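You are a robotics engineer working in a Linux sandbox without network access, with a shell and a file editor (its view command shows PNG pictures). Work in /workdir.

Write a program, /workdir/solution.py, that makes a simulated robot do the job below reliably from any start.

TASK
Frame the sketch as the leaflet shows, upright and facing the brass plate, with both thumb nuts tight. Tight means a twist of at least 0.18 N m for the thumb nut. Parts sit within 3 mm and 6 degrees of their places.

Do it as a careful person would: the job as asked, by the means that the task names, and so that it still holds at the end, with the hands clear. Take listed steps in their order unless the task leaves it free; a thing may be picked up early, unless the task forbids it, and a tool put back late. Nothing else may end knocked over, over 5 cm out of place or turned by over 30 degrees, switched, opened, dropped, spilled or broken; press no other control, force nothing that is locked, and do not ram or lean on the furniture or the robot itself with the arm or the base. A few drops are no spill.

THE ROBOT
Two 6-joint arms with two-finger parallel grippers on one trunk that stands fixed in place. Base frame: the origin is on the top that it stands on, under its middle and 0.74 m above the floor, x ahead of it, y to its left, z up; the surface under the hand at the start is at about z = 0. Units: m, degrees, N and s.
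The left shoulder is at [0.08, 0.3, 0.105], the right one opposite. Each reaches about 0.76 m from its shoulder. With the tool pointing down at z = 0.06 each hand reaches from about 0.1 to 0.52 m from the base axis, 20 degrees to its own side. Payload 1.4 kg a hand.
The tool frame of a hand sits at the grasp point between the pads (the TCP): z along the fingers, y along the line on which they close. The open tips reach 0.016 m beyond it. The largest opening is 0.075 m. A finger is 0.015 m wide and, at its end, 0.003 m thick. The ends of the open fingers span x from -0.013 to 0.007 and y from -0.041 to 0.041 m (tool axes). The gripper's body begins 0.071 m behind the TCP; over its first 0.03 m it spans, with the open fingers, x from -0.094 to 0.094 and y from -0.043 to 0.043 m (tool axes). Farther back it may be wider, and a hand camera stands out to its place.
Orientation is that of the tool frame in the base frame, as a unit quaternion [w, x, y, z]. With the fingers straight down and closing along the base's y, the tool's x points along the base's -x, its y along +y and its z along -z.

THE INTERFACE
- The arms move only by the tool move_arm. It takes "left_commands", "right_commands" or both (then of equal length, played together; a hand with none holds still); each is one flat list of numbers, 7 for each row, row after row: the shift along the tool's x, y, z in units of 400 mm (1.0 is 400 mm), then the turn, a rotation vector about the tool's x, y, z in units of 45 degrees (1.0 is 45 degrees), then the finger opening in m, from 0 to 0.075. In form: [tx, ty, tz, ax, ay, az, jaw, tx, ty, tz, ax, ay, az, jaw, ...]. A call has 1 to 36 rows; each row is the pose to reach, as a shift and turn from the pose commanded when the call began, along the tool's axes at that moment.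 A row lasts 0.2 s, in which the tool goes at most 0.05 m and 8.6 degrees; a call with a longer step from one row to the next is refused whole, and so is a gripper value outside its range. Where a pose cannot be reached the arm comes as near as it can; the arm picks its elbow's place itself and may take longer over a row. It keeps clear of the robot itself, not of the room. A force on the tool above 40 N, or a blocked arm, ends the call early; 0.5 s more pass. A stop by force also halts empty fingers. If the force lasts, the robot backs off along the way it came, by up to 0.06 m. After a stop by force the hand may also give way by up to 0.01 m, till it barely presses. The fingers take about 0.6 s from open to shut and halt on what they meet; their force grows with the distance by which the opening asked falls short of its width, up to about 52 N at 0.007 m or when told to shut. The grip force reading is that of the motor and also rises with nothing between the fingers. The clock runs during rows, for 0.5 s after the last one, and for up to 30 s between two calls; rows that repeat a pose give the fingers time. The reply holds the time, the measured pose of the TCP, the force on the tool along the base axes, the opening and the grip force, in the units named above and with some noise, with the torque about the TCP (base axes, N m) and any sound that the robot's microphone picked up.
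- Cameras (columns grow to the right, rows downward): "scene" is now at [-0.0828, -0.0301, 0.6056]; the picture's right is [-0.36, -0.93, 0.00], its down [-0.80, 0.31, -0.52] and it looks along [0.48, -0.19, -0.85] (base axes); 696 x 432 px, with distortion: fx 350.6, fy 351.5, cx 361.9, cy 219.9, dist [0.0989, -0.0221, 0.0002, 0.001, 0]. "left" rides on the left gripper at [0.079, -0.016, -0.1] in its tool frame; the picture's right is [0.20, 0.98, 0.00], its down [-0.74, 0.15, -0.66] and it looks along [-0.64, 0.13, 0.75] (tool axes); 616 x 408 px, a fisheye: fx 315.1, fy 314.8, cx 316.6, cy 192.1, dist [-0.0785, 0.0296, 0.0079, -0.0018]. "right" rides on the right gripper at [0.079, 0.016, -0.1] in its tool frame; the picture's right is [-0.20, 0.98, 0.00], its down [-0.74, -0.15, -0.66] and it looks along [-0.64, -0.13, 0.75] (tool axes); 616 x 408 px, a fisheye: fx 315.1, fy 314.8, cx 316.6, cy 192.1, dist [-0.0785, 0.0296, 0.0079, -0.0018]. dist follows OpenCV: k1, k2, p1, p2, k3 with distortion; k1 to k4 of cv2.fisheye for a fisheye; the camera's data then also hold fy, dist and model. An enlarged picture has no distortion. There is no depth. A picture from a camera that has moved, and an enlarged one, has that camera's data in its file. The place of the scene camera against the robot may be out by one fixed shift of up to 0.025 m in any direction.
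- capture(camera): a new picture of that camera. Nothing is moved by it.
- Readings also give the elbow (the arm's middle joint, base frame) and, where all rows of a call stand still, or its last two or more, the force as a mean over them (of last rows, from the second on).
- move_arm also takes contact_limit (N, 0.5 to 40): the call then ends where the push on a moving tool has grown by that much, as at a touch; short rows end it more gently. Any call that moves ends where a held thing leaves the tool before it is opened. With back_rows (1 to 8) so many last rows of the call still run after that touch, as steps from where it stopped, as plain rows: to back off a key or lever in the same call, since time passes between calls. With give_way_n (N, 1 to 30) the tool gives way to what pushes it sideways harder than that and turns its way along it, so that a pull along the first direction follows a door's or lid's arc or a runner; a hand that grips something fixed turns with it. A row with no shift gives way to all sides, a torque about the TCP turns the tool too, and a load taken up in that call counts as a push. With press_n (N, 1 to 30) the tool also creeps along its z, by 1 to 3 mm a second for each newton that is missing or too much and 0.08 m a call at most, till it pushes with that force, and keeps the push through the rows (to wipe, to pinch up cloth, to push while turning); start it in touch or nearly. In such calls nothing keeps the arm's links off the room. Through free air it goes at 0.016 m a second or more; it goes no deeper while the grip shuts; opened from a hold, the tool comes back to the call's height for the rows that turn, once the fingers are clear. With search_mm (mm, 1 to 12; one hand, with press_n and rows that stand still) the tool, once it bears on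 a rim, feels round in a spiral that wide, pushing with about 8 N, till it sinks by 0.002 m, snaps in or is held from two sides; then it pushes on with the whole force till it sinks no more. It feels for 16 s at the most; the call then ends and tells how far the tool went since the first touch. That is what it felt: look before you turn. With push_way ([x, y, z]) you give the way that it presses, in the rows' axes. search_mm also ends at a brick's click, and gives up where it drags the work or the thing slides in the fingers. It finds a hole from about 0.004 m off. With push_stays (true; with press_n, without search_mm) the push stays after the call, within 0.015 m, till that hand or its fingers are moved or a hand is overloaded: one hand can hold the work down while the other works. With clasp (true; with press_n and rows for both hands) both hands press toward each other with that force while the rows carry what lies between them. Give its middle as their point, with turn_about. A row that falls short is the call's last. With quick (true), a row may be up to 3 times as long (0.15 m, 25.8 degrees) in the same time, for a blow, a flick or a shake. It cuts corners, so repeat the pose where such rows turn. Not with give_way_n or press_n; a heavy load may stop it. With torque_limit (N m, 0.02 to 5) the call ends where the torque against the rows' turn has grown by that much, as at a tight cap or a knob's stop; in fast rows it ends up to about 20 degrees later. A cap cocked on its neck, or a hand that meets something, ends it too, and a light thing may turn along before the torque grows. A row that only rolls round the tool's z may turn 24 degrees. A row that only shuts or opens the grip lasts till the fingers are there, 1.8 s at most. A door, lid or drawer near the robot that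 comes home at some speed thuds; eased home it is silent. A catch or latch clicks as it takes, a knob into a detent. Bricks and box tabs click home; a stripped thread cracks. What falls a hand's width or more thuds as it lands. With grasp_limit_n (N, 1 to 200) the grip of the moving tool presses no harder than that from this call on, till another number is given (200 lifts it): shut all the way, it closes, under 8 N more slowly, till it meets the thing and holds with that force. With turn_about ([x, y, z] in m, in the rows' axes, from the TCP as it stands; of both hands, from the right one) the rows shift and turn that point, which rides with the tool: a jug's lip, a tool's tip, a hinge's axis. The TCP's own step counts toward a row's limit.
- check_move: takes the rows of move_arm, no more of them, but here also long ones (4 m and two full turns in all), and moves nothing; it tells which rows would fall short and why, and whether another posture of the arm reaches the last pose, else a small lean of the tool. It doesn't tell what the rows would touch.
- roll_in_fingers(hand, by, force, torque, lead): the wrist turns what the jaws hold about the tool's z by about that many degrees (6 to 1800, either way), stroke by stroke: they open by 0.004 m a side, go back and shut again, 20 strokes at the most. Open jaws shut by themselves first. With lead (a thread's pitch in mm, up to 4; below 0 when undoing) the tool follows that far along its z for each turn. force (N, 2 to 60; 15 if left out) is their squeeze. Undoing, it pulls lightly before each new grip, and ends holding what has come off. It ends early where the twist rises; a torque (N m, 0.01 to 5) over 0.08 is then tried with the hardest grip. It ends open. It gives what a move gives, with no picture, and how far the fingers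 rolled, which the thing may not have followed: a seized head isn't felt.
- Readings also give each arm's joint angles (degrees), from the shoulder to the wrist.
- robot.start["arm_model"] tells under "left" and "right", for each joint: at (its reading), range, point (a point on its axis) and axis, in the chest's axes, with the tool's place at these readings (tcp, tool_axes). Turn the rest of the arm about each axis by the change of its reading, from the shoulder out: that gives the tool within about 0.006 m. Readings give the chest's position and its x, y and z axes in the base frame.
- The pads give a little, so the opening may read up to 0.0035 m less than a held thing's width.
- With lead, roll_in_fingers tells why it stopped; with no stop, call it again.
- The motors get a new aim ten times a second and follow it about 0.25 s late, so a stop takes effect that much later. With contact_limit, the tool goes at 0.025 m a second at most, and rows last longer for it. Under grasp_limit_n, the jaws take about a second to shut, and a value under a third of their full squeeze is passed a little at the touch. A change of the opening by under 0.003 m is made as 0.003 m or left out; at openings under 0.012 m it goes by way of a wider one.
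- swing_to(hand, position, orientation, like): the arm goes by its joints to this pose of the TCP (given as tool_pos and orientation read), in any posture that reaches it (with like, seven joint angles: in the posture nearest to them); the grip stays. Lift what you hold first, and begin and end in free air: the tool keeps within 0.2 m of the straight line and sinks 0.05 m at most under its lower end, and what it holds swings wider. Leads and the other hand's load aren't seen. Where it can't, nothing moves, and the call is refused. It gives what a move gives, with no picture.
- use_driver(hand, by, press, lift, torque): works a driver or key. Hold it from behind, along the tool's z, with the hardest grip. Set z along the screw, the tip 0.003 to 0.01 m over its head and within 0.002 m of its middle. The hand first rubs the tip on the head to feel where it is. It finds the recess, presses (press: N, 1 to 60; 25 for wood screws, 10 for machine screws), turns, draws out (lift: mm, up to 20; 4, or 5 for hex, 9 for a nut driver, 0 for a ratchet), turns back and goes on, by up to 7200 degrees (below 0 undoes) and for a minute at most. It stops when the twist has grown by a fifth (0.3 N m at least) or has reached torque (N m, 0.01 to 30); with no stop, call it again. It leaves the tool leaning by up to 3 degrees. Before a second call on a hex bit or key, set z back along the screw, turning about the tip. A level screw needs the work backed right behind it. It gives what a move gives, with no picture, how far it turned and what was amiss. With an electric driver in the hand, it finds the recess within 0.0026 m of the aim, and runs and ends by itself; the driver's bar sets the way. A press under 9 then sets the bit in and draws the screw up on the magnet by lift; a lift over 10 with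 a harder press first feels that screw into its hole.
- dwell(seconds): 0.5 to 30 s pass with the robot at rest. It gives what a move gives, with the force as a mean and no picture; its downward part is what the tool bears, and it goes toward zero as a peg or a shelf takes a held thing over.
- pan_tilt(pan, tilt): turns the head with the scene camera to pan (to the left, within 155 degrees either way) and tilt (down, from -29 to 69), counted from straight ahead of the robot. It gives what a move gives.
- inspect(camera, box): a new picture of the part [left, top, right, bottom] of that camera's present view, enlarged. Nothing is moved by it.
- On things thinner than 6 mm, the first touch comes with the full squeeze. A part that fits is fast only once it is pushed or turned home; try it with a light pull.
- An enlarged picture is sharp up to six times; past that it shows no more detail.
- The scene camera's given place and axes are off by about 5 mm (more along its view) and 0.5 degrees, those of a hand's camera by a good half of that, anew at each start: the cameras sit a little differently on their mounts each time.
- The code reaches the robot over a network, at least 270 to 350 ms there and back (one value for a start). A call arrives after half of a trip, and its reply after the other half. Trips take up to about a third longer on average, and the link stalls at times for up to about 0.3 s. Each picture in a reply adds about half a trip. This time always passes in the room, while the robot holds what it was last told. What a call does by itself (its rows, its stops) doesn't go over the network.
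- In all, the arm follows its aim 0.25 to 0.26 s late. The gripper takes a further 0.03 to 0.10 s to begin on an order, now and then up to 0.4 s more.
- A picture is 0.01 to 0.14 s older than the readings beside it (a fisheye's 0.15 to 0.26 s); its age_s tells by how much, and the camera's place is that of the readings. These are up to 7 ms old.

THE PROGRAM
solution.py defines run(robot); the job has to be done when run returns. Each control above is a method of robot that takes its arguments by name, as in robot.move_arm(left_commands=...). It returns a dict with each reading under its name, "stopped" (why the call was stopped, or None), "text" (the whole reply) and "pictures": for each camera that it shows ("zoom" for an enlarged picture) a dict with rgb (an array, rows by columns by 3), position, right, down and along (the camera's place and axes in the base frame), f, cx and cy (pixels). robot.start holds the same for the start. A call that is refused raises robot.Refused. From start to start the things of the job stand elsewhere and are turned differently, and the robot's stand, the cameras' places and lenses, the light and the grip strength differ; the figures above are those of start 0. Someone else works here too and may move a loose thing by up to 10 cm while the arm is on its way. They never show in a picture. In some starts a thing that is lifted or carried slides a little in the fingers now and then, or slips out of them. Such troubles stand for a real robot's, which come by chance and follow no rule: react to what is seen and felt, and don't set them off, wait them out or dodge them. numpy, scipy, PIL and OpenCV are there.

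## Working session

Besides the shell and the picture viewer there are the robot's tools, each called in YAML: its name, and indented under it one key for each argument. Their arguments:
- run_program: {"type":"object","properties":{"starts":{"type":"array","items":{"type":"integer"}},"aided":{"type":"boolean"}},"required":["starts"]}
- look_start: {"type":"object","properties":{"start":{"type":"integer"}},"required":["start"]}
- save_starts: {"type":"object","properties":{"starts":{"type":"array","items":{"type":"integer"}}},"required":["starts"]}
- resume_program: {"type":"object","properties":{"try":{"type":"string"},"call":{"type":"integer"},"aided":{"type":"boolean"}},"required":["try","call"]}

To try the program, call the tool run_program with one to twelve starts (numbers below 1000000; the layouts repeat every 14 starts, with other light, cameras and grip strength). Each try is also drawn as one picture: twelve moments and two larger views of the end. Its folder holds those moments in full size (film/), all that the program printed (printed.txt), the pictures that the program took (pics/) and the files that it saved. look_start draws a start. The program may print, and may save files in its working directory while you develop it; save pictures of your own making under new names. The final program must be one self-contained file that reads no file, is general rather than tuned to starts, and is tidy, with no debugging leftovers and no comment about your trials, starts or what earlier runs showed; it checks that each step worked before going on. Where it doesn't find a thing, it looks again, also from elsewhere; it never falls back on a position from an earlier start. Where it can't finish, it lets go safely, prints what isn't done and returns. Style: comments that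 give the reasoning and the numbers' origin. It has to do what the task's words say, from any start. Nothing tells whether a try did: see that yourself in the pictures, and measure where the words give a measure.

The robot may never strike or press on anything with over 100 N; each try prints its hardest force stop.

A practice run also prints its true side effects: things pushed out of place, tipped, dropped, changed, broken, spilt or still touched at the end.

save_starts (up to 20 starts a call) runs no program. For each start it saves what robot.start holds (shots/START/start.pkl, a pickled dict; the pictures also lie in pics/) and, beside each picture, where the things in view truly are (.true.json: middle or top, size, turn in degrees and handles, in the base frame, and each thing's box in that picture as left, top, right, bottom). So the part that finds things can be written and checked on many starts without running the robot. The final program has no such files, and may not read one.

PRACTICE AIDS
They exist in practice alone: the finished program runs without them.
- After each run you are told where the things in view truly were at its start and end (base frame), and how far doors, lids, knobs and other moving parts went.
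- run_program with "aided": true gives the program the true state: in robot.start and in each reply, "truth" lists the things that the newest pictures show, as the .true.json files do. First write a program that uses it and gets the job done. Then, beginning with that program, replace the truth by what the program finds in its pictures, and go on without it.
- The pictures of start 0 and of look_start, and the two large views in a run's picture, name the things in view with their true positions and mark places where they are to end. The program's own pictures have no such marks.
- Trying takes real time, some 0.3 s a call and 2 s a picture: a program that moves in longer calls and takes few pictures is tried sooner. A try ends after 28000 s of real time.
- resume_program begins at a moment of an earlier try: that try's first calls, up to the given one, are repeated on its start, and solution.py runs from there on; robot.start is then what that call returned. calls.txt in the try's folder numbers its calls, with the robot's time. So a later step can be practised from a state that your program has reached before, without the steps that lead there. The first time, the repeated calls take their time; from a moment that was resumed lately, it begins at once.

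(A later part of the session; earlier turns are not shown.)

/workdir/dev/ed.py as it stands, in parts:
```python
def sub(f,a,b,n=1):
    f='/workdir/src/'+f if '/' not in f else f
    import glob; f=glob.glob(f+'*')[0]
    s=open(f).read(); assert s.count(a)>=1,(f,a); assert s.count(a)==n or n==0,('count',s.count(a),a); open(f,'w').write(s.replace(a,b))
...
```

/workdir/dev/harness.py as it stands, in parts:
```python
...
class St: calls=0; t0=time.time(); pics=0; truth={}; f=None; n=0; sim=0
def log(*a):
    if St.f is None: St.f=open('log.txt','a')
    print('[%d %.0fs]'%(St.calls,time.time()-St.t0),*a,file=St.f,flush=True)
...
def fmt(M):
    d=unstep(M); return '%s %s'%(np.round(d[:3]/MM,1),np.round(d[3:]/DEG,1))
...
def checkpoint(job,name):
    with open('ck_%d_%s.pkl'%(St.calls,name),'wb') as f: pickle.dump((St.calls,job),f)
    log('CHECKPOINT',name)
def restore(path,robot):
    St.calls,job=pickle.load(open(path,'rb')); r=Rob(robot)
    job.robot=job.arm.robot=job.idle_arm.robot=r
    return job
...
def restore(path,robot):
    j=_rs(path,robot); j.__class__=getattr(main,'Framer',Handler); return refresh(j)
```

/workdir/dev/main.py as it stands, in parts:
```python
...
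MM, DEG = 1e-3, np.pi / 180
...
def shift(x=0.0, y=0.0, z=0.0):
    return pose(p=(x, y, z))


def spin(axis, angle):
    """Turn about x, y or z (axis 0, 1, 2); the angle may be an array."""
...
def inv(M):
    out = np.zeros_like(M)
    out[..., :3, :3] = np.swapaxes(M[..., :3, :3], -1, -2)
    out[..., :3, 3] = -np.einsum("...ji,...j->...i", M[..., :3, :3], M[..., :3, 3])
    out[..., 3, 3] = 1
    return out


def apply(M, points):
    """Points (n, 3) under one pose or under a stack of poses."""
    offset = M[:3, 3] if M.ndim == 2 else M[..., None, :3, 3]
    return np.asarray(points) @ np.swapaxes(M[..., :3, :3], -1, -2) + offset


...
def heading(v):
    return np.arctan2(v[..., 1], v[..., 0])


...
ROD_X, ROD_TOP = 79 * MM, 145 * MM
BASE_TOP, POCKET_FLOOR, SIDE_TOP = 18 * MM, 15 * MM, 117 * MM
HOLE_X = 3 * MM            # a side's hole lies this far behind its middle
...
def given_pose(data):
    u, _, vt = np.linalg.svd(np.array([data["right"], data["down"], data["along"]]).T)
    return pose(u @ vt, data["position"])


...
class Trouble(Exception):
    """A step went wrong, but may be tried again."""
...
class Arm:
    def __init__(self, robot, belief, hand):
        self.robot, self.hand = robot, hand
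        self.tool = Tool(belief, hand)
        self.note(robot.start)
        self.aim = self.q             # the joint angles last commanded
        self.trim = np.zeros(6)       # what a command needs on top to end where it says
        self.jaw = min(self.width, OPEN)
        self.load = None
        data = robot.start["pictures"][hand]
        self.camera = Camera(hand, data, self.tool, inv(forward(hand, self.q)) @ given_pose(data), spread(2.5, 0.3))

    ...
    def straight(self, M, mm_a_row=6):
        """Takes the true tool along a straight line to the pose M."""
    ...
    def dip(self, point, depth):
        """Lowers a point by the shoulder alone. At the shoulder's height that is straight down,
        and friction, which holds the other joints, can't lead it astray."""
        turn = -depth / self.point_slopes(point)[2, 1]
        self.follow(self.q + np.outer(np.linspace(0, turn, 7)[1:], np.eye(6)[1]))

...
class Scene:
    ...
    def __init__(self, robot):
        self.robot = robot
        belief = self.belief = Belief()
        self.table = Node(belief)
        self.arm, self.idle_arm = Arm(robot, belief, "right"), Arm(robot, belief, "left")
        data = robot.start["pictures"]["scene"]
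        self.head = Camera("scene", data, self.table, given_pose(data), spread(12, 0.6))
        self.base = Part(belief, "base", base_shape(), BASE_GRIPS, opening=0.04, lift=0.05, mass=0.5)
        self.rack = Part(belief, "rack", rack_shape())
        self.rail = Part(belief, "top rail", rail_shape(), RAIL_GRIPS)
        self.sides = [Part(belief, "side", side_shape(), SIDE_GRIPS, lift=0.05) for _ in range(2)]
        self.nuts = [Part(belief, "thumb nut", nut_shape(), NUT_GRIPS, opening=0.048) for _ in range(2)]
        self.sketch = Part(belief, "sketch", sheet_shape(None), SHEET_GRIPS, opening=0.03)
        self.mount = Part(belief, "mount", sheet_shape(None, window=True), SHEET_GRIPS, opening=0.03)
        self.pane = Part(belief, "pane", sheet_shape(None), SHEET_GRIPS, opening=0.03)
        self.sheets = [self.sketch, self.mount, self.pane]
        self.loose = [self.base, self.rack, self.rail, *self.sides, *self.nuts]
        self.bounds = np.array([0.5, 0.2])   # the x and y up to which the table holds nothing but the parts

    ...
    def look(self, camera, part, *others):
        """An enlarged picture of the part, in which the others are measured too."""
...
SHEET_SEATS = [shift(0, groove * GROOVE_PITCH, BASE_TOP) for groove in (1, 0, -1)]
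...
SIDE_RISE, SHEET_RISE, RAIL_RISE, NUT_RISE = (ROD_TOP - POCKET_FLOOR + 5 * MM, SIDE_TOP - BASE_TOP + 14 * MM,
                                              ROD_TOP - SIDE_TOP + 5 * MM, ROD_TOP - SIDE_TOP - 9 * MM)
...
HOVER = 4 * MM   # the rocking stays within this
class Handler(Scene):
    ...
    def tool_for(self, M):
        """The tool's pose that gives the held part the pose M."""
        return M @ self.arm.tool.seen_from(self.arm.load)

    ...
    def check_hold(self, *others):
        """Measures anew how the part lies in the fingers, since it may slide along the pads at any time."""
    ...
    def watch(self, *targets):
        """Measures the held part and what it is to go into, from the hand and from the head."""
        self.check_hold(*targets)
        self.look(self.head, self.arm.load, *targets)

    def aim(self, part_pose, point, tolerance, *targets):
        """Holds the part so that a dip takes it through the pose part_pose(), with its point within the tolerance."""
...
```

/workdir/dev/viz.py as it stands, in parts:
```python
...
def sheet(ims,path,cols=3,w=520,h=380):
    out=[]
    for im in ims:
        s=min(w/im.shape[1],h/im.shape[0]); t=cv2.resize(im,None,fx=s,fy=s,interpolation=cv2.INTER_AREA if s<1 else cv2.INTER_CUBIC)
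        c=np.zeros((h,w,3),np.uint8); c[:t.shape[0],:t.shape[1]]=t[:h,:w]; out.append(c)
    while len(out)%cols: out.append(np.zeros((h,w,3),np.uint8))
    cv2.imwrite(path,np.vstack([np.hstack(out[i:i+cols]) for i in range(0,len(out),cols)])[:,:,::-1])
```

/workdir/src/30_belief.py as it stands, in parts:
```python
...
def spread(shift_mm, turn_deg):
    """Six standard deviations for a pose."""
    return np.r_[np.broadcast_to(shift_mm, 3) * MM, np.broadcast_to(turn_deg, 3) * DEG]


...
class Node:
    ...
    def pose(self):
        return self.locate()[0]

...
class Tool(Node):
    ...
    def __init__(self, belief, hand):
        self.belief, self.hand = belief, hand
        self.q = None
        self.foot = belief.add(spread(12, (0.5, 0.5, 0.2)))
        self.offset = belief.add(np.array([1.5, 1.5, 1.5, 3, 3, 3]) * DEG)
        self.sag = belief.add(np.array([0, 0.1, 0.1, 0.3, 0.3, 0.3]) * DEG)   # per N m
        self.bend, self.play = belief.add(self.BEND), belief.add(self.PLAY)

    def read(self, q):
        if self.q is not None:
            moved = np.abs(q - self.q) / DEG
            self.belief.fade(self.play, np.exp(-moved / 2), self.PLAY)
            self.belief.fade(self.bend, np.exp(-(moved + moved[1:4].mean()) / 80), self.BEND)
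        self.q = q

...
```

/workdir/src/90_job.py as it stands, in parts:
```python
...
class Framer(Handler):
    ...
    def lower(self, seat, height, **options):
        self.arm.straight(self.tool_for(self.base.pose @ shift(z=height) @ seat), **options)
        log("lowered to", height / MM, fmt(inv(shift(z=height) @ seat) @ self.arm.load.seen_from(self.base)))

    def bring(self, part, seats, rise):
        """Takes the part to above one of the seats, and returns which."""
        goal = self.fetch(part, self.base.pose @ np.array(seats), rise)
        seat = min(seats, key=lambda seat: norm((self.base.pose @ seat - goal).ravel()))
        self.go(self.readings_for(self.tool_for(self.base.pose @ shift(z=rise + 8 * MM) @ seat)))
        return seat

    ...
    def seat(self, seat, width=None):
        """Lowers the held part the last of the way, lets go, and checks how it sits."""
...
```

```bash
cd /workdir && cat src/70_plans.py
```

```text
# ---------------------------------------------------------------- where the arm can go

def on_the_table(points):
    """The part of the top on which things may be put down."""
    return (points[..., 0] > 0.0) & (points[..., 1] > -0.56)


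class Room:
    """What the arm has to keep clear of. places maps parts to their poses, real or imagined."""

    def __init__(self, scene, places):
        self.scene, self.arm, self.places, self.foot = scene, scene.arm, places, scene.arm.foot
        self.boxes = [(inv(M), (lo + hi) / 2, (hi - lo) / 2) for part, M in places.items() for lo, hi in part.shape.hull]
        idle = np.c_[scene.idle_arm.balls(scene.idle_arm.q, OPEN)]
        self.balls = np.vstack([idle[idle[:, 3] > 12 * MM] + (0, 0, 0, 10 * MM), POLE, PLATE + np.r_[self.foot, 0]])

    @classmethod
    def now(cls, scene, without=()):
        return cls(scene, {part: part.pose for part in scene.parts() if part not in (scene.arm.load, *without)})

    def changed(self, places, without=()):
        return Room(self.scene, {part: M for part, M in {**self.places, **places}.items() if part not in without})

    def gaps(self, centres, radii):
        """The distance from each ball to the nearest thing, the table aside."""
        x, y, z = np.moveaxis(centres, -1, 0)
        # The leaflet leans back just beyond the farthest part; other work lies to the left of the parts.
        far, left = self.scene.bounds
        gap = np.minimum(np.maximum(far + 0.35 * z - x, z - 0.28), np.maximum(left - y, z - 0.11))
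        gap = np.minimum(gap, np.maximum(norm(centres[..., :2] - self.foot[:2]) - 0.058, z - 0.16))
        flat = centres.reshape(-1, 3)
        gap = np.minimum(gap.ravel(), (cdist(flat, self.balls[:, :3]) - self.balls[:, 3]).min(1))
        low = flat[:, 2] < 0.25
        flat, nearest = flat[low], gap[low]
        for M, middle, half in self.boxes:
            nearest = np.minimum(nearest, norm(np.maximum(abs(apply(M, flat) - middle) - half, 0)))
        gap[low] = nearest
        return gap.reshape(x.shape) - radii

    def clearance(self, q, width, load=None, held=None, table=0.0):
        """The least gap at each posture. held is the load's pose in the tool; table is added to gaps above it."""
        centres, radii = self.arm.balls(q, width)
        centres, radii = centres[..., :-5, :], radii[:-5]   # the last five make up the shoulder
        if load is not None:
            skin = apply(self.arm.tool.frames(q)[..., 6, :, :] @ held, load.shape.skin)
            centres, radii = np.concatenate([centres, skin], -2), np.r_[radii, np.full(skin.shape[-2], 1 * MM)]
        return np.minimum(self.gaps(centres, radii), centres[..., 2] - radii + table).min(-1)

    def route(self, start, goal, width, load=None, held=None):
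        """Joint angles to stop at on a clear way to the goal, or None. A heavy load stays low and level."""
        rng, heavy = np.random.default_rng(0), load is not None and load.mass > 0.2
        ends = self.clearance(np.array([start, goal]), width, load, held)

        def via(fraction, wildness):
            q = start + fraction * (goal - start)
            change = rng.normal(size=6) * wildness * np.array([25, 20, 20, 0, 0 if heavy else 15, 40]) * DEG
            change[1:3] -= rng.uniform(0, 1, 2) * np.array([8, 3] if heavy else [30, 12]) * DEG
            change[3] = -change[1] - change[2]
            return np.clip(q + change, Q_LOW + 3 * DEG, Q_HIGH - 3 * DEG)

        def cost(way):
            stops = np.array([start, *way])
            height = forward(self.arm.hand, stops)[:, 2, 3].max()
            return norm(np.diff(stops, axis=0) * (1, 1.5, 1.5, 0.5, 0.5, 0.4)).sum() + 25 * heavy * height

        def clear(way, margin):
            stops = [start, *way]
            path = np.vstack([np.linspace(a, b, int(abs(b - a).max() / (2.5 * DEG)) + 2) for a, b in zip(stops, way)])
            run = np.r_[0, np.cumsum(norm(np.diff(forward(self.arm.hand, path)[:, :3, 3], axis=0)))]
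            # Near its ends the way may be as tight as they are.
            need = np.minimum(margin, np.minimum(ends[0] + 0.2 * run, ends[1] + 0.2 * (run[-1] - run)) - 2 * MM)
            return all((self.clearance(path[part], width, load, held) > need[part]).all()
                       for part in (slice(2, None, 5), slice(None)))

        if clear([goal], 0.02):
            return [goal]
        for margin, wildness in ((0.02, 0.25), (0.02, 1.0), (0.012, 0.6)):
            ways = [[via(rng.uniform(), wildness), goal] for _ in range(60)]
            ways += [[via(rng.uniform(-0.1, 0.3), wildness / 2), via(rng.uniform(0.7, 1.1), wildness / 2), goal]
                     for _ in range(140)]
            for way in sorted(ways, key=cost):
                if clear(way, margin):
                    return way
        return None


# ---------------------------------------------------------------- grips

class Grip:
    """The tool's pose on a part. With turn 0 the fingers close along the part's y and lean toward its +x."""

    def __init__(self, x, z, turn, lean, width, cost, back=0):
        self.pose = shift(x * MM, 0, z * MM) @ spin(2, turn * DEG) @ spin(1, -lean * DEG) @ DOWN @ shift(z=-back * MM)
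        self.width, self.cost = width * MM, cost


# The wrist can't point the fingers straight down above about 0.18 m, so tall lifts need a leaning grip.
SIDE_GRIPS = [Grip(0, 82, turn, lean, 24 if turn % 180 else 36, abs(abs(lean) - 28) / 20 + 0.3 * (turn % 180 > 0) + back / 8, back)
              for turn in (0, 90, 180, 270) for lean in range(-56, 64, 7) for back in (0, 8)]
# Sheets are taken near the top edge, so that the fingers needn't go far in between them.
SHEET_GRIPS = [Grip(-way * x, 96, 90 - way * 90, lean, 2.9, abs(lean - 28) / 15 + x / 40)
               for way in (1, -1) for x in (0, 20, 40) for lean in range(14, 64, 7)]
# On low parts the fingertips, 16 mm beyond the TCP, stay 3 mm above the table.
RAIL_GRIPS = [Grip(x, 3 + 16 * np.cos(lean * DEG) + 6 * abs(np.sin(lean * DEG)), turn, lean, 36, abs(lean - 10) / 20 + abs(x) / 25)
              for turn in (0, 180) for x in (-40, -20, 0, 20, 40) for lean in range(-20, 41, 10)]
# Leaning by 15 degrees puts the wrist right above the nut, so that the arm hardly moves while it turns it.
NUT_GRIPS = [Grip(0, 3 + 16 * np.cos(lean * DEG) + 6 * abs(np.sin(lean * DEG)), 0, lean, 26, abs(lean - 15) / 6)
             for lean in (15, 25, 0, -15, -30, -45)]
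# The base is too wide for the jaws. Pinched along its length, a rod bears its weight without swinging.
BASE_GRIPS = [Grip(x, 100, turn, lean, 5.4, abs(lean) / 10)
              for x in (-79, 79) for turn in (90, 270) for lean in (-15, 0, 15, 30)]


def grip_costs(room, part, poses, rise, roughly=False, grips=None):
    """For each of the part's poses and each grip, how awkward it is to hold it there and rise above;
    infinite if it can't be done. Roughly, only the arm's reach counts."""
    grips = grips or part.grips
    hands = np.asarray(poses)[..., None, :, :] @ np.array([grip.pose for grip in grips])
    q = room.arm.tool.readings_for(np.stack([hands, shift(z=rise) @ hands]))
    spare = range_left(q).min(0) / DEG
    # A wrist turned far sideways nears its singular posture.
    costs = np.where(spare > 2.5, np.maximum(9 - spare, 0) / 2 + abs(q[..., 4]).max(0) ** 2, np.inf)
    fine = np.isfinite(costs)
    if fine.any() and not roughly:
        gap = room.changed({}, without=[part]).clearance(q[:, fine], part.opening, table=6 * MM).min(0) / MM
        costs[fine] += np.where(gap > 4, np.maximum(12 - gap, 0) / 3, np.inf)
    return costs + [grip.cost / 2 for grip in grips]


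def pick_costs(room, part, poses, roughly=False):
    """Likewise for taking it up: one row for each of its twins."""
    return grip_costs(room, part, np.asarray(poses)[..., None, :, :] @ np.array(part.shape.twins), part.lift, roughly)


@dataclass
class Carry:
    cost: float
    twin: np.ndarray   # which of the part's look-alike poses the grip refers to
    grip: Grip
    goal: np.ndarray


def best_carry(part, picks, places, goals):
    """Joins pick_costs with the grip_costs at the goals."""
    costs = picks[:, None] + places
    twin, goal, grip = np.unravel_index(costs.argmin(), costs.shape)
    return Carry(costs.min(), part.shape.twins[twin], part.grips[grip], goals[goal])


def free_spots(room, part):
    """Upright poses on the table with room about them, and how much each is to be avoided."""
    radius, azimuth, yaw = np.mgrid[0.2:0.42:0.035, -80:90:8, 0:360 / part.shape.turn_symmetry:30].reshape(3, -1)
    spots = spin(2, azimuth * DEG) @ shift(1) @ spin(2, yaw * DEG)
    spots[:, :2, 3] = spots[:, :2, 3] * radius[:, None] + room.foot[:2]
    corners = apply(spots, part.shape.skin[part.shape.skin[:, 2] == 0]) + 0.01 * EZ
    gap = room.changed({}, without=[part]).gaps(corners, 0).min(1)
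    fine = (gap > 0.025) & on_the_table(corners).all(1)
    return spots[fine], (np.maximum(0.07 - gap, 0) * 40 + abs(radius - 0.29) * 8)[fine]


def plan_stopover(room, part, picks, places):
    """A carry to a spot on the table from which the goal is in easy reach, or else to any good spot."""
    def total(spots, roughly):
        there = grip_costs(room, part, spots, part.lift, roughly)
        onward = pick_costs(room, part, spots, roughly).min(-2) + places.min(0)
        return (picks.min(0) + there).min(-1) + np.minimum(onward.min(-1), 30), there

    spots, costs = free_spots(room, part)
    costs = costs + 3 * norm(spots[:, :2, 3] - part.pose[:2, 3])
    chosen = np.argsort(costs)[:360]
    chosen = chosen[np.argsort(costs[chosen] + total(spots[chosen], True)[0])]
    for batch in np.array_split(chosen, len(chosen) // 12 + 1)[:8]:
        totals, there = total(spots[batch], False)
        if len(batch) and np.isfinite(totals).any():
            best = (totals + costs[batch]).argmin()
            carry = best_carry(part, picks, there[best, None], spots[batch[best], None])
            carry.cost = totals[best] + costs[batch[best]]
            return carry
    return None


# ---------------------------------------------------------------- where to build the frame
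# The parts' seats in the base's axes, and from how far above they are lowered.

SIDE_SEATS = {end: shift(end * (ROD_X - HOLE_X), 0, POCKET_FLOOR) @ spin(2, (1 - end) * np.pi / 2) for end in (1, -1)}
SHEET_SEATS = [shift(0, groove * GROOVE_PITCH, BASE_TOP) for groove in (1, 0, -1)]
RAIL_SEAT = shift(z=SIDE_TOP)
NUT_SEATS = {end: shift(end * ROD_X, 0, SIDE_TOP + 14 * MM) for end in (1, -1)}
SIDE_RISE, SHEET_RISE, RAIL_RISE, NUT_RISE = (ROD_TOP - POCKET_FLOOR + 5 * MM, SIDE_TOP - BASE_TOP + 14 * MM,
                                              ROD_TOP - SIDE_TOP + 5 * MM, ROD_TOP - SIDE_TOP - 9 * MM)


def building_costs(scene, room, sites, roughly):
    """How awkward all steps would be with the base at these sites (at one site, unless roughly)."""
    costs = 0
    for end, seat in SIDE_SEATS.items():
        costs += grip_costs(room, scene.sides[0], sites @ seat, SIDE_RISE, roughly).min(-1)
    if not roughly:
        room = room.changed({side: sites @ seat for side, seat in zip(scene.sides, SIDE_SEATS.values())})
    for sheet, seat in zip(scene.sheets, SHEET_SEATS):
        costs += (pick_costs(room, sheet, sheet.pose, roughly).min(0) + grip_costs(room, sheet, sites @ seat, SHEET_RISE, roughly)).min(-1)
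        room = room.changed({}, without=[sheet])
    costs += grip_costs(room, scene.rail, sites @ RAIL_SEAT, RAIL_RISE, roughly).min(-1)
    for seat in NUT_SEATS.values():
        # The fingers need a good part of a turn for each stroke.
        turns = (sites @ seat)[..., None, :, :] @ spin(2, np.arange(0, 360, 30) * DEG)
        costs += np.sort(grip_costs(room, scene.nuts[0], turns, NUT_RISE, roughly, NUT_GRIPS[:1])[..., 0])[..., 4]
    # The head's camera sees the frame best to the left of the arm.
    azimuth = heading(sites[..., :2, 3] - room.foot[:2]) / DEG
    return costs + np.maximum(40 - azimuth, 0) / 6


def in_the_way(room, sites, margin=0.025):
    """For each part, at which sites it would be too near the base."""
    near = {}
    for part, M in room.places.items():
        skin = apply(inv(sites) @ M, part.shape.skin[::3])
        near[part] = norm(np.maximum(abs(skin[..., :2]) - (0.105, 0.04), 0)).min(-1) < margin
    return near


def plan_site(scene):
    """The site for the base, and the parts that have to make way for it."""
    base, room = scene.base, Room.now(scene, without=[scene.base])
    radius, azimuth, turn = np.mgrid[0.23:0.36:0.015, -60:85:6, 120:241:12].reshape(3, -1)
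    sites = spin(2, azimuth * DEG) @ shift(1) @ spin(2, turn * DEG)
    sites[:, :2, 3] = sites[:, :2, 3] * radius[:, None] + room.foot[:2]
    outline = apply(sites, base.shape.skin[base.shape.skin[:, 2] == 0]) + 0.01 * EZ
    fixed = Room(scene, {scene.rack: scene.rack.pose})
    sites = sites[(fixed.gaps(outline, 0).min(1) > 0.022) & on_the_table(outline).all(1)]
    sites = np.concatenate([base.pose[None], sites])
    movable = [scene.rail, *scene.sides, *scene.nuts]
    blocked = np.array([in_the_way(room, sites)[part] for part in movable]).T
    blocked[0] = False
    effort = 3 * blocked.sum(1) + 5 * norm(sites[:, :2, 3] - base.pose[:2, 3]) + 2 * (np.arange(len(sites)) > 0)
    # Only sites near the least effort can win, which saves working out the others.
    picks = pick_costs(room, base, base.pose)[0]
    effort += np.minimum((picks + grip_costs(room, base, sites, base.lift, True)).min(-1), 6) * (np.arange(len(sites)) > 0)
    rough = np.full(len(sites), np.inf)
    for batch in np.array_split(np.argsort(effort), len(sites) // 100 + 1):
        if effort[batch[0]] + 4 < rough.min():
            rough[batch] = effort[batch] + building_costs(scene, room, sites[batch], True)
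    best = (np.inf, None, [])
    for i in np.argsort(rough)[:40]:
        if rough[i] < best[0]:
            moved = list(itertools.compress(movable, blocked[i]))
            there = room.changed({base: sites[i]}, without=moved)
            cost = effort[i] + building_costs(scene, there, sites[i], False)
            cost += sum(min(pick_costs(there, part, part.pose).min(), 15) for part in movable if part not in moved)
            if cost < best[0]:
                log("site", round(rough[i], 1), round(cost, 1), round(effort[i], 1), fmt(sites[i]), len(moved))
                best = (cost, sites[i], moved)
    return best[1:]
```

```bash
cd /workdir && cat src/80_handling.py src/90_job.py solution.py dev/harness.py; cat dev/ll dev/l dev/v dev/ed.py dev/build.py
```

```text
# ---------------------------------------------------------------- finding and handling the parts

class Unfinished(Exception):
    """The job can't go on."""


HOVER = 4 * MM   # the rocking stays within this


class Handler(Scene):
    # The hand's camera looks straight down from 0.37 m, with the hand well above everything.
    LOOKOUT = np.array([0, -20, 100, 86, -20, 100]) * DEG

    def go(self, goal):
        """To these readings by a clear way."""
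        arm = self.arm
        held = arm.load and arm.load.seen_from(arm.tool)
        way = Room.now(self).route(arm.q, goal, arm.jaw if arm.load is None else arm.width, arm.load, held)
        if way is None:
            raise Trouble("no clear way for the arm")
        arm.glide(*way, pace=1.0 if arm.load is None else 0.7)

    def survey(self, parts, turns=(-90, -55, -20, 15, 50)):
        """Looks the table over with both cameras and finds those of the parts that aren't known."""
        arm, pictures = self.arm, []
        for turn in sorted(turns, reverse=bool(arm.q[0] > 0)):
            goal = self.LOOKOUT + turn * DEG * np.eye(6)[0]
            if pictures:
                arm.glide(goal)
            else:
                self.go(goal)
            if turn in (min(turns), max(turns)):
                pictures.append(self.overview(self.head))
                self.find([part for part in parts if part in (self.base, self.rail)], pictures, self.head, 1)
            pictures.append(self.overview(arm.camera))
        # Each part that is found takes its colour out of the search for the others.
        for camera, tries in ((self.head, 1), (self.head, 3), (arm.camera, 2), (arm.camera, 4)):
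            self.find(parts, pictures, camera, tries)

    def set_bounds(self):
        corners = np.vstack([part.corners() for part in self.parts()])
        self.bounds = np.array([corners[:, 0].max() + 0.015, max(0.13, corners[:, 1].max() + 0.06)])

    def find(self, parts, pictures, camera, tries):
        for part in parts:
            for spot, rest in [] if part.found else self.candidates(part, pictures)[:tries]:
                if (camera is self.head or self.view_from_above(part, spot @ rest)) and self.confirm(part, spot, rest, camera):
                    if part is self.rack:
                        self.find_sheets()
                    break

    def find_sheets(self):
        """The rack's front is the long side toward the robot."""
        rack = self.rack
        if rack.pose[:2, 1] @ rack.pose[:2, 3] < 0:
            rack.hand_to(self.table, twin=spin(2, np.pi))
        for sheet, slot in zip(self.sheets, (1, 0, -1)):
            sheet.put(rack, shift(0, slot * SLOT_PITCH, SLOT_FLOOR) @ spin(0, -3 * DEG), spread((1, 0.7, 0.2), (2.5, 0.1, 0.4)))

    def view_from_above(self, part, M):
        """Brings the hand's camera to where it sees a part at the pose M."""
        arm = self.arm
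        middle = apply(M, [part.shape.size * EZ / 2])[0]
        # What lies straight ahead of the fingers is in the clear part of the picture.
        turn, lean, sway = np.mgrid[0:360:15, -45:31:15, -40:41:20].reshape(3, -1) * DEG
        aimed = pose(p=middle) @ spin(2, turn) @ spin(1, lean) @ spin(0, sway) @ DOWN
        views = np.concatenate([aimed @ shift(z=-distance) for distance in (0.14, 0.115, 0.09)])
        q = arm.tool.readings_for(views)
        eyes = (views @ arm.camera.local)[:, :3, 3]
        costs = abs(norm((eyes - middle)[:, :2]) - 0.11) * 20 + norm(q - arm.q) / 3
        room = Room.now(self).changed({part: M})
        for i in sorted(np.nonzero(range_left(q) > 3 * DEG)[0], key=costs.__getitem__):
            blocked = any(behind_boxes(apply(inv(N), [middle]), apply(inv(N), eyes[i]), other.shape.hull)[0]
                          for other, N in room.places.items() if other is not part)
            if not blocked and room.clearance(q[i], arm.jaw) > 0.025:
                self.go(q[i])
                return True
        return False

    # -- taking and moving

    def tool_for(self, M):
        """The tool's pose that gives the held part the pose M."""
        return M @ self.arm.tool.seen_from(self.arm.load)

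    def readings_for(self, M):
        q = self.arm.tool.readings_for(M)
        if range_left(q) < -1 * DEG:
            raise Trouble("a pose is out of reach")
        return np.clip(q, Q_LOW, Q_HIGH)

    def take(self, part, carry):
        """Grips the part and lifts it."""
        arm, tool, grip = self.arm, self.arm.tool, carry.grip
        part.hand_to(part.parent, carry.twin)
        arm.jaw = part.opening
        self.go(self.readings_for(shift(z=part.lift) @ part.pose @ grip.pose))
        if self.look(arm.camera, part) is False:
            raise Trouble(f"the {part.name} isn't where it was")
        arm.straight(part.pose @ grip.pose)
        log("down", fmt(inv(part.pose @ grip.pose) @ tool.pose))
        if self.look(arm.camera, part) is False:
            raise Trouble(f"the {part.name} isn't where it was")
        part.hand_to(tool)
        arm.set_jaw(0)
        log("width", arm.width, arm.reply["right_grasp_force"])
        if not -4.5 * MM < arm.width - grip.width < 3 * MM:
            raise Trouble(f"the fingers missed the {part.name}")
        arm.load = part
        self.squeeze(part, grip)
        arm.straight(shift(z=part.lift) @ tool.pose)
        self.check_hold()

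    def squeeze(self, part, grip):
        """The pads centre the part and turn it flat against them."""
        slopes = (adjoint(inv(grip.pose)) / spread(0.3, 0.5)[:, None])[[1, 3, 5]]
        part.loosen(spread(2, 2.5))
        self.belief.update(part, self.arm.tool, lambda M: (slopes @ unstep(grip.pose @ M), slopes))

    def check_hold(self, *others):
        """Measures anew how the part lies in the fingers, since it may slide along the pads at any time."""
        arm, part = self.arm, self.arm.load
        for slide in (1, 3):
            part.loosen(spread((2.5 * slide, 0.1, 2.5 * slide), (0.15, 1.5 * slide, 0.15)), arm.tool.seen_from(part))
            if self.look(arm.camera, part, *others) is not False:
                return
        raise Trouble(f"the {part.name} isn't in the fingers as it was")

    def watch(self, *targets):
        """Measures the held part and what it is to go into, from the hand and from the head."""
        self.check_hold(*targets)
        self.look(self.head, self.arm.load, *targets)

    def aim(self, part_pose, point, tolerance, *targets):
        """Holds the part so that a dip takes it through the pose part_pose(), with its point within the tolerance."""
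        arm, part = self.arm, self.arm.load

        def goal():
            q = self.readings_for(self.tool_for(part_pose()))
            q[1] += HOVER / arm.point_slopes(apply(part_pose(), point))[2, 1]
            return q, arm.tool.frames(q)[6] @ part.seen_from(arm.tool)

        def miss():
            return apply(inv(goal()[1]) @ part.pose, point) - point

        def aimed(slack):
            turn = unstep(inv(goal()[1]) @ part.pose)[3:]
            return (abs(miss()) < slack * np.array(tolerance)).all(), (abs(turn) < slack * np.array([0.6, 0.8, 0.3]) * DEG).all()

        for _ in range(5):
            for _ in range(4):
                if aimed(1)[1]:
                    # The wrist is left as it is, and the big joints alone bring the point to its place.
                    change = np.linalg.solve(arm.point_slopes(apply(part.pose, point))[:, :3], -part.pose[:3, :3] @ miss())
                    arm.settle(arm.q + np.r_[change, 0, 0, 0], joints=3)
                else:
                    arm.settle(goal()[0])
                log("  settled", miss() / MM, fmt(inv(goal()[1]) @ part.pose), arm.trim / DEG)
                if all(aimed(1)):
                    break
            self.watch(*targets)
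            log("  watched", miss() / MM, fmt(inv(goal()[1]) @ part.pose), np.sqrt(np.diag(part.doubt(targets[0]))) / spread(1, 1))
            if all(aimed(1.4)):
                return

    def let_go(self, parent, width=None):
        """Opens the fingers and draws them straight up."""
        arm, part = self.arm, self.arm.load
        part.hand_to(parent)
        arm.load = None
        arm.set_jaw(width or part.opening)
        arm.straight(shift(z=part.lift) @ arm.tool.pose)

    def set_down(self, goal):
        """Puts the held part on the table."""
        arm, part = self.arm, self.arm.load
        self.go(self.readings_for(self.tool_for(shift(z=part.lift) @ goal)))
        self.check_hold()
        arm.straight(self.tool_for(shift(z=-2 * MM) @ goal), mm_a_row=4)
        log("on spot", fmt(inv(goal) @ part.pose))
        self.let_go(self.table)
        part.put(self.table, on_table(*part.pose[:2, 3], heading(part.pose[:3, 0])), spread((2, 2, 0.1), (0.05, 0.05, 2)))
        if self.look(arm.camera, part) is False:
            raise Trouble(f"the {part.name} doesn't stand where it was put")

    def fetch(self, part, goals, rise):
        """Takes the part so that it can be lowered onto one of the goals, which is returned.
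        Where no grip suits both places, it is put down on the way and taken anew."""
        for _ in range(3):
            room = Room.now(self)
            picks, places = pick_costs(room, part, part.pose), grip_costs(room, part, goals, rise)
            carry = best_carry(part, picks, places, goals)
            stopover = plan_stopover(room, part, picks, places) if carry.cost > 5 else None
            log("plan", carry.cost, fmt(carry.grip.pose), stopover and (stopover.cost, fmt(stopover.grip.pose), fmt(stopover.goal)))
            if np.isfinite(carry.cost) and (stopover is None or carry.cost < stopover.cost + 2):
                self.take(part, carry)
                return carry.goal
            if stopover is None:
                break
            self.take(part, stopover)
            self.set_down(stopover.goal)
        raise Trouble(f"the {part.name} can't be taken so that it fits")
# ---------------------------------------------------------------- the leaflet's steps

class Framer(Handler):
    def height(self, point):
        """How high a point of the held part is above the base's foot."""
        return apply(self.arm.load.seen_from(self.base), point)[2]

    def lower(self, seat, height, **options):
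        self.arm.straight(self.tool_for(self.base.pose @ shift(z=height) @ seat), **options)
        log("lowered to", height / MM, fmt(inv(shift(z=height) @ seat) @ self.arm.load.seen_from(self.base)))

    def bring(self, part, seats, rise):
        """Takes the part to above one of the seats, and returns which."""
        goal = self.fetch(part, self.base.pose @ np.array(seats), rise)
        seat = min(seats, key=lambda seat: norm((self.base.pose @ seat - goal).ravel()))
        self.go(self.readings_for(self.tool_for(self.base.pose @ shift(z=rise + 8 * MM) @ seat)))
        return seat

    def thread_on(self, seat, hole, tolerance, depth):
        """Gets the rod's tip into the held part's hole."""
        arm, part = self.arm, self.arm.load
        entry = shift(z=ROD_TOP - seat[2, 3]) @ seat
        self.look(self.head, self.base)
        self.watch(self.base)
        for _ in range(5):
            self.aim(lambda: self.base.pose @ entry, hole, tolerance, self.base)
            arm.dip(apply(part.pose, hole), self.height(hole) - ROD_TOP + depth)
            log("dipped", fmt(inv(entry) @ part.seen_from(self.base)))
            self.watch(self.base)
            log("  seen", fmt(inv(entry) @ part.seen_from(self.base)))
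            off = apply(inv(entry) @ part.seen_from(self.base), hole) - hole
            if off[2] < -depth / 2 and norm(off[:2]) < 3 * MM:
                return
            self.lower(entry, HOVER + 2 * MM)
        raise Trouble(f"the {part.name} doesn't go onto the rod")

    def seat(self, seat, width=None):
        """Lowers the held part the last of the way, lets go, and checks how it sits."""
        part = self.arm.load
        self.lower(seat, -2 * MM, mm_a_row=3)
        self.let_go(self.base, width)
        part.put(self.base, seat, spread((0.7, 0.7, 1.5), (0.4, 0.4, 1.5)))
        self.look(self.arm.camera, part, self.base)
        self.look(self.head, part, self.base)
        log("seated", fmt(inv(seat) @ part.seen_from(self.base)))

    def fit_side(self, side, end):
        seat = self.bring(side, [SIDE_SEATS[end]], SIDE_RISE)
        self.thread_on(seat, np.array([HOLE_X, 0, 0]), (0.8 * MM, 0.8 * MM, 2 * MM), 8 * MM)
        for height in (0.07, 0.015):
            self.lower(seat, height)
            self.check_hold()
        self.seat(seat)
import sys; sys.path.insert(0,'/workdir/dev')
from harness import *
def run(robot):
    j=Framer(Rob(robot)); arm=j.arm; base=j.base
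    j.overview(j.head)
    arm.glide(arm.q-np.array([0,30,0,0,0,0])*DEG)
    j.survey(j.loose); j.set_bounds()
    report(j); checkpoint(j,'survey')
    site,moved=plan_site(j)
    j.set_down(j.fetch(base,[site],base.lift))
    j.look(j.head,base); log('base off by',fmt(inv(site)@base.pose))
    checkpoint(j,'base')
    for side,end in zip(j.sides,(-1,1)):
        j.fit_side(side,end); checkpoint(j,'side')
"""dev wrapper: logs to log.txt, saves overlays, checkpoints"""
import sys,pickle,time,os,traceback
sys.path.insert(0,'/workdir/dev')
import main; from main import *; from dbg import overlay
np.set_printoptions(suppress=True,linewidth=200,precision=2)
class St: calls=0; t0=time.time(); pics=0; truth={}; f=None; n=0; sim=0
def log(*a):
    if St.f is None: St.f=open('log.txt','a')
    print('[%d %.0fs]'%(St.calls,time.time()-St.t0),*a,file=St.f,flush=True)
main.log=log
class Rob:
    def __init__(s,r): s.r=r; s.start=r.start; s.Refused=r.Refused
    def __getattr__(s,n):
        if n.startswith('__') or n=='r': raise AttributeError(n)
        def f(**k):
            o=getattr(s.r,n)(**k); St.calls+=1
            if o.get('truth'): St.truth=o['truth']
            if n not in('capture','inspect'):
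                t=o['text']
                if o.get('stopped') or n not in('move_arm',) or 'sound' in t or 'hear' in t: log(n,'|',o.get('stopped'),'|',' ; '.join(l for l in t.split('\n') if not l.startswith(('left_','right_','chest','head','time')))[:400])
            return o
        return f
    def __reduce__(s): return (int,())
def fmt(M):
    d=unstep(M); return '%s %s'%(np.round(d[:3]/MM,1),np.round(d[3:]/DEG,1))
main.fmt=fmt
def save(m,tag):
    os.makedirs('ov',exist_ok=True); St.n+=1
    cv2.imwrite('ov/%04d_%02d_%s.jpg'%(St.calls,St.n%100,tag.replace(' ','')),overlay(m)[:,:,::-1],[1,88])
_bm=main.best_match; _me=Scene.measure; _cf=Scene.confirm
def bm(p,sh,M,S,h):
    m=_bm(p,sh,M,S,h); St.m=m; St.M=M; St.h=h
    if m is not None: St.all.append(m)
    with open('cases.pkl','ab') as f: pickle.dump(dict(call=St.calls,lens={k:v for k,v in p.data.items() if k!='rgb'},colour=p.camera.table_colour,name=St.name,M=M,S=S,cells=[c.cell_contents for c in h.__closure__]),f)
    return m
St.all=[]; main.best_match=bm
def me(s,pic,part):
    St.all=[]; St.name=part.name; r=_me(s,pic,part); m=St.m
    if m is None: log('   see',pic.camera.name,part.name,'-')
    else: log('   see',pic.camera.name,part.name,r,'n%d q%.2f s%.0f c%.2f'%(len(m.points),m.quality,m.surprise,m.colour_share(St.h)),fmt(inv(St.M)@m.M)); save(m,pic.camera.name+'_'+part.name)
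    return r
def cf(s,part,spot,rest,cam):
    St.all=[]; St.name=part.name; r=_cf(s,part,spot,rest,cam); A=sorted(St.all,key=lambda m:-m.explained*(1+m.marks_seen()))
    log('  confirm',cam.name,part.name,r,fmt(spot),'rest',np.round(rest[2,:3]),' '.join('e%.0f/q%.2f/s%.0f/c%.2f'%(m.explained,m.quality,m.surprise,m.colour_share(St.h)) for m in A[:4]))
    if A: save(A[0],'cf_'+cam.name+'_'+part.name)
    return r
Scene.measure=me; Scene.confirm=cf
def checkpoint(job,name):
    with open('ck_%d_%s.pkl'%(St.calls,name),'wb') as f: pickle.dump((St.calls,job),f)
    log('CHECKPOINT',name)
def restore(path,robot):
    St.calls,job=pickle.load(open(path,'rb')); r=Rob(robot)
    job.robot=job.arm.robot=job.idle_arm.robot=r
    return job
def report(job):
    for p in job.loose+job.sheets:
        if p.found: M=p.pose; log('   at',p.name,np.round(apply(M,[p.shape.size*EZ/2])[0]/MM,1),'yaw %.1f'%(heading(M[:3,0])/DEG),'up',np.round(M[2,:3],2))
        else: log('   MISSING',p.name)
    t=job.arm.tool; x=job.belief.x; log('   cal',x[t.offset]/DEG,x[t.sag]/DEG,x[t.foot]/spread(1,1),x[job.arm.camera.block]/spread(1,1),x[job.head.block]/spread(1,1))
def refresh(job):
    """give a restored job the present shapes and grips"""
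    class R: start=pickle.load(open('/workdir/shots/0/start.pkl','rb'))
    new=type(job)(R)
    for a,b in zip(job.loose+job.sheets,new.loose+new.sheets):
        for k,v in b.__dict__.items():
            if k in('shape','grips','opening','lift','mass') or k not in a.__dict__: setattr(a,k,v)
    for a,b in((job,new),(job.arm,new.arm)):
        for k,v in b.__dict__.items():
            if k not in a.__dict__: setattr(a,k,v)
    return job
_rs=restore
def restore(path,robot):
    j=_rs(path,robot); j.__class__=getattr(main,'Framer',Handler); return refresh(j)
#!/bin/bash
# newest log from the first line matching $1, without good 'see' lines
d=$(ls -d /workdir/runs/${2:-}* | tail -1); awk -v p="${1:-.}" '$0~p{f=1} f' $d/log.txt | grep -v "see .* True\|see .* -$" | cut -c1-190
#!/bin/bash
# show log of the newest run (or given)
d=${1:-$(ls -d /workdir/runs/* | tail -1)}; cat $d/log.txt
#!/usr/bin/env python
# montage of overlay files matching patterns in a run: v RUN cols size pat...
import sys,glob,cv2; sys.path.insert(0,'/workdir/dev')
from viz import sheet
r=sorted(glob.glob('/workdir/runs/'+sys.argv[1]+'*'))[-1]; cols=int(sys.argv[2]); w=int(sys.argv[3]); ims=[]
for p in sys.argv[4:]:
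    for f in sorted(glob.glob(r+'/ov/'+p+'*') or glob.glob(r+'/'+p+'*.png')or glob.glob(r+'/'+p+'*.jpg')):
        im=cv2.imread(f)[:,:,::-1].copy(); cv2.putText(im,f.split('/')[-1][:-4],(4,18),0,.6,(255,255,0),2); ims.append(im)
sheet(ims[-cols*4:],'/tmp/a.png',cols,w,int(w*.8)); print(len(ims))
def sub(f,a,b,n=1):
    f='/workdir/src/'+f if '/' not in f else f
    import glob; f=glob.glob(f+'*')[0]
    s=open(f).read(); assert s.count(a)>=1,(f,a); assert s.count(a)==n or n==0,('count',s.count(a),a); open(f,'w').write(s.replace(a,b))
def cut(f,a,b,new):
    """replace from start of a up to (not incl.) b; b=None -> end"""
    import glob; f=glob.glob('/workdir/src/'+f+'*')[0]
    s=open(f).read(); i=s.index(a); k=len(s) if b is None else s.index(b,i+1); open(f,'w').write(s[:i]+new+s[k:])
import glob,sys
code='\n\n'.join(open(f).read().rstrip('\n')+'\n' for f in sorted(glob.glob('/workdir/src/*.py')))
open('/workdir/dev/main.py','w').write(code)
if 'final' in sys.argv: open('/workdir/solution.py','w').write(code)
```

```bash
cd /workdir && ls runs/020_start8 runs/020_start8/film | head -50; ls runs; dev/ll 'CHECKPOINT base' 020 | head -120
```

```text
runs/020_start8:
calls.txt
cases.pkl
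ck_106_side.pkl
ck_21_survey.pkl
ck_36_base.pkl
ck_64_side.pkl
film
film.png
log.txt
ov
pics
printed.txt
solution.py

runs/020_start8/film:
00_0s.png
01_8s.png
02_21s.png
03_53s.png
04_76s.png
05_89s.png
06_108s.png
07_128s.png
08_161s.png
09_199s.png
10_221s.png
11_266s.png
002_start2
003_start0
004_start0
005_start12
006_start12
007_start0
008_start0
009_start0
010_start0
011_start0
012_start0
013_start0
013_start13
013_start5
013_start9
014_start8
015_start8
016_start8
017_start8
018_start8
019_start8
020_start8
[36 49s] CHECKPOINT base
[36 49s] plan 0.9277208125163793 [ 0.  0. 82.] [  0. 152.   0.] None
[39 53s] down [ 1.6 -0.5  1.9] [0.1 0.4 0.1]
[41 54s] width 0.0351 54.9
[48 64s]   settled [-1.35 -1.01 -2.66] [-1.3 -1.  -2.6] [-0.1  1.9 -0.2] [ 0.03 -0.02 -0.28  0.    0.    0.  ]
[50 68s]   settled [-0.   -0.27 -1.52] [-0.  -0.3 -1.5] [-0.1  0.2 -0.1] [ 0.03 -0.07 -0.33  0.03 -0.03 -0.04]
[52 70s]   watched [-0.05  0.97 -1.53] [-0.   1.  -1.5] [ 0.1  0.2 -0. ] [0.29 0.16 0.56 0.15 0.21 0.19]
[53 71s] dipped [ 0.9  0.8 -7.6] [-0.5  1.1 -0. ]
[55 73s]   seen [ 1.   0.4 -7.8] [-0.5  1.1 -0.1]
[56 75s] lowered to 70.0 [1.  0.1 2.5] [ 0.  -0.4 -0. ]
[58 78s] lowered to 15.0 [ 2.9 -0.2  0.8] [-0.2 -0.5 -0.1]
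[60 81s] lowered to -2.0 [ 3.  -0.   3.7] [ 0.1 -0.5  0. ]
[64 84s] seated [ 0.6 -0.1 -1.1] [-0.   0.4 -0.2]
[64 84s] CHECKPOINT side
[64 86s] plan inf [ 0.  0. 82.] [  -0. -124.   -0.] (np.float64(3.34965209162617), '[ 0.  0. 82.] [ 119.8 -119.8   14.7]', '[ 359.9 -331.2    0. ] [  0.   0. 142.]')
[67 89s] down [-0.4  0.3  3.1] [-0.4  0.3 -0.2]
[69 91s] width 0.0238 55.1
[76 108s] on spot [-0.5 -1.5  0.2] [-0.2 -0.1  0.2]
[79 110s] plan 0.6032104196230893 [ 0.  0. 82.] [-171.7    0.    54.1] None
[82 114s] down [-1.3  0.4  0.8] [ 0.2  0.  -0.3]
[84 115s] width 0.0351 55.1
[92 127s]   settled [ 0.47 -0.61  0.71] [ 0.5 -0.6  0.7] [-0.2 -0.1  0.2] [ 0.07 -0.07 -0.27  0.01  0.21  0.  ]
[94 129s]   watched [ 0.55 -0.3   0.2 ] [ 0.6 -0.3  0.2] [-0.  -0.1  0.1] [0.17 0.14 0.37 0.14 0.22 0.24]
[95 131s] dipped [-1.1  0.6 -7.5] [ 1.9 -1.8 -0.1]
[97 132s]   seen [-0.6 -0.4 -7.6] [ 1.7 -1.9  0.1]
[98 134s] lowered to 70.0 [0.5 0.7 0.3] [ 0.2 -0.2 -0.3]
[100 137s] lowered to 15.0 [-0.4  0.4  0.7] [ 0.1 -0.  -0.3]
[102 139s] lowered to -2.0 [-0.6  0.1  4.7] [-0.1  0.3  0.1]
[106 142s] seated [ 0.4  0.  -0.9] [-0.2 -0.5  0.8]
[106 142s] CHECKPOINT side
```

View /workdir/start0/pics/000_scene.png

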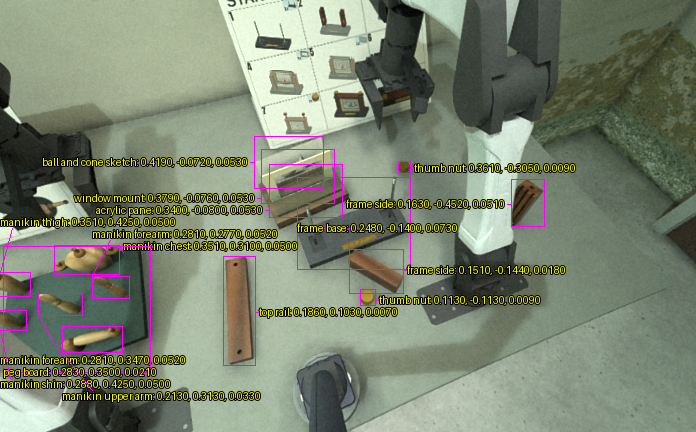

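View /workdir/runs/020_start8/film.png

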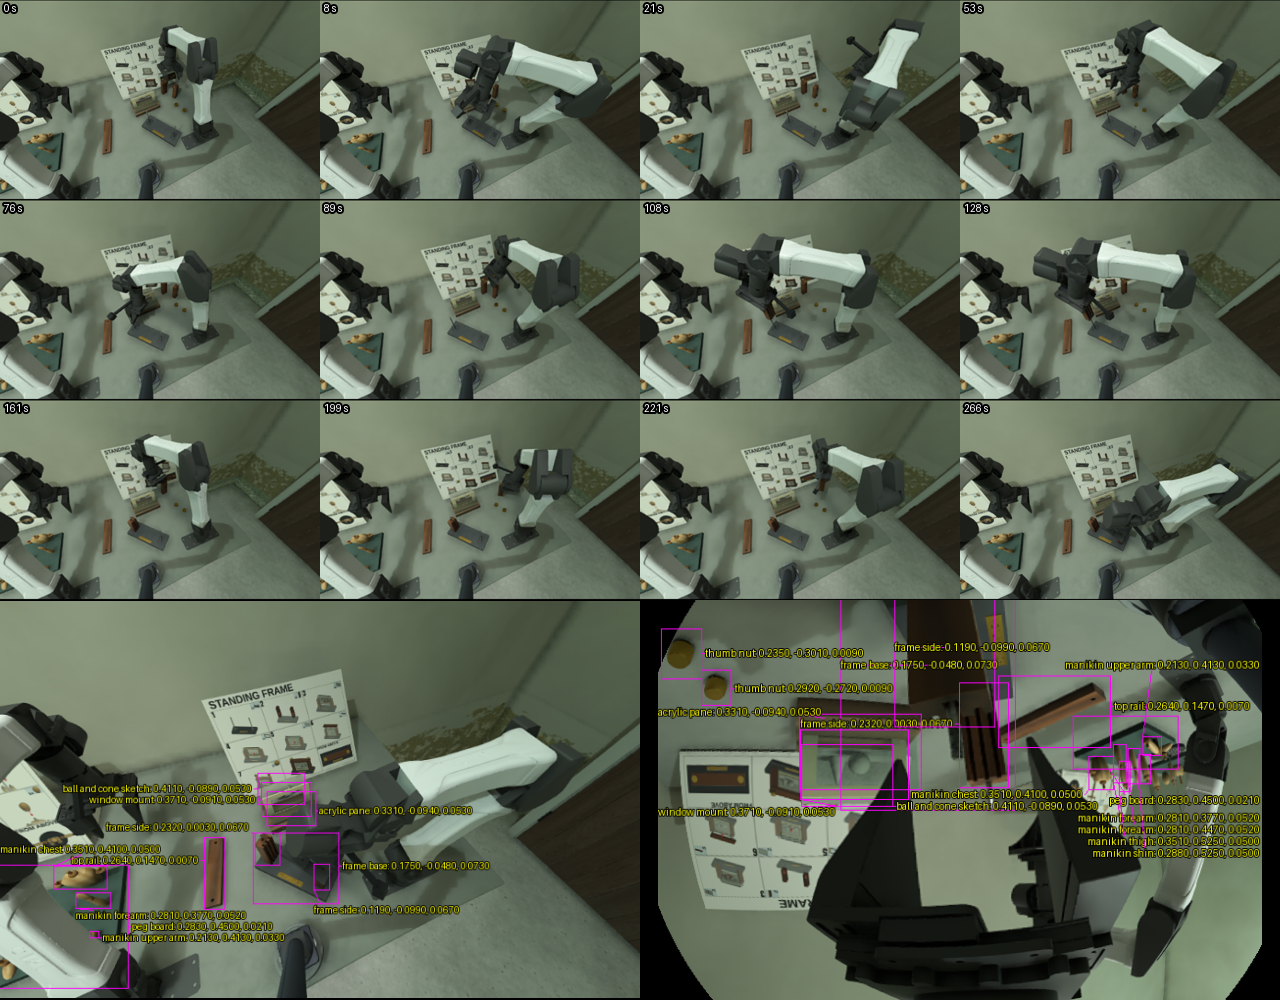

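```bash
cd /workdir && cat > /tmp/e.py <<'EOF'
import sys; sys.path.insert(0,'dev')
from ed import *
sub('30','spread(12, (0.5, 0.5, 0.2))','spread(12, (1, 1, 0.3))')
sub('50','given_pose(data), spread(2.5, 0.3))','given_pose(data), spread((2.5, 2.5, 5), 0.35))')
sub('60','spread(12, 0.6)','spread((12, 12, 16), 0.6)')
sub('20','18 * MM, 15 * MM, 117 * MM','18 * MM, 15.5 * MM, 117.5 * MM')
s=open('src/90_job.py').read()
s+='''
    def groove(self, seat):
        """The pose of a sheet whose foot is level with the sides' tops and in line with their grooves."""
        near, far = sorted((apply(side.pose, (-5 * MM, seat[1, 3] * side.local[0, 0], 102 * MM)) for side in self.sides),
                           key=lambda point: point @ self.base.pose[:3, 0])
        x, y, _ = apply(inv(self.base.pose), (near + far) / 2)
        return self.base.pose @ shift(x, y, SIDE_TOP) @ spin(2, heading(self.base.pose[:3, :3].T @ (far - near)))

    def fit_sheet(self, sheet, seat):
        arm = self.arm
        self.bring(sheet, [seat], SHEET_RISE)
        checkpoint(self, "brought")
        self.slot_in(sheet, seat)

    def slot_in(self, sheet, seat):
        arm = self.arm
        corners = np.array([(70, 0, 0), (-70, 0, 0)]) * MM
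        targets = (*self.sides, self.base)

        def entry():
            return self.groove(seat) @ shift(69.3 * MM) @ spin(1, 3.5 * DEG) @ shift(-70 * MM)

        self.look(self.head, self.base, *self.sides)
        self.watch(*targets)
        for _ in range(5):
            self.aim(entry, corners[0], np.array([0.8, 0.4, 2]) * MM, *targets)
            log("before", apply(inv(self.groove(seat)) @ sheet.pose, corners).ravel() / MM)
            arm.dip(apply(sheet.pose, corners[0]), apply(inv(self.groove(seat)) @ sheet.pose, corners[0])[2] + 11 * MM)
            log("dipped", apply(inv(self.groove(seat)) @ sheet.pose, corners).ravel() / MM, fmt(inv(self.groove(seat)) @ sheet.pose))
            self.watch(*targets)
            feet = apply(inv(self.groove(seat)) @ sheet.pose, corners)
            log("  seen", feet.ravel() / MM, fmt(inv(self.groove(seat)) @ sheet.pose))
            if (feet[:, 2] < -3.5 * MM).all() and (abs(feet[:, 1]) < 2.5 * MM).all():
                break
            arm.straight(self.tool_for(shift(z=HOVER + 2 * MM) @ entry()))
        else:
            raise Trouble(f"the {sheet.name} doesn't go into its grooves")
        checkpoint(self, "entered")
        for height in (0.06, 0.008):
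            self.lower(seat, height)
            self.check_hold()
'''
open('src/90_job.py','w').write(s)
sub('dev/harness.py',"def restore(path,robot):\n    St.calls","main.checkpoint=checkpoint\ndef restore(path,robot):\n    St.calls")
EOF
python /tmp/e.py && python dev/build.py && cat > solution.py <<'EOF'
import sys; sys.path.insert(0,'/workdir/dev')
from harness import *
def run(robot):
    j=restore('/workdir/runs/020_start8/ck_106_side.pkl',robot); arm=j.arm
    j.fit_sheet(j.sketch,SHEET_SEATS[0])
EOF
```

```text
(no output)
```

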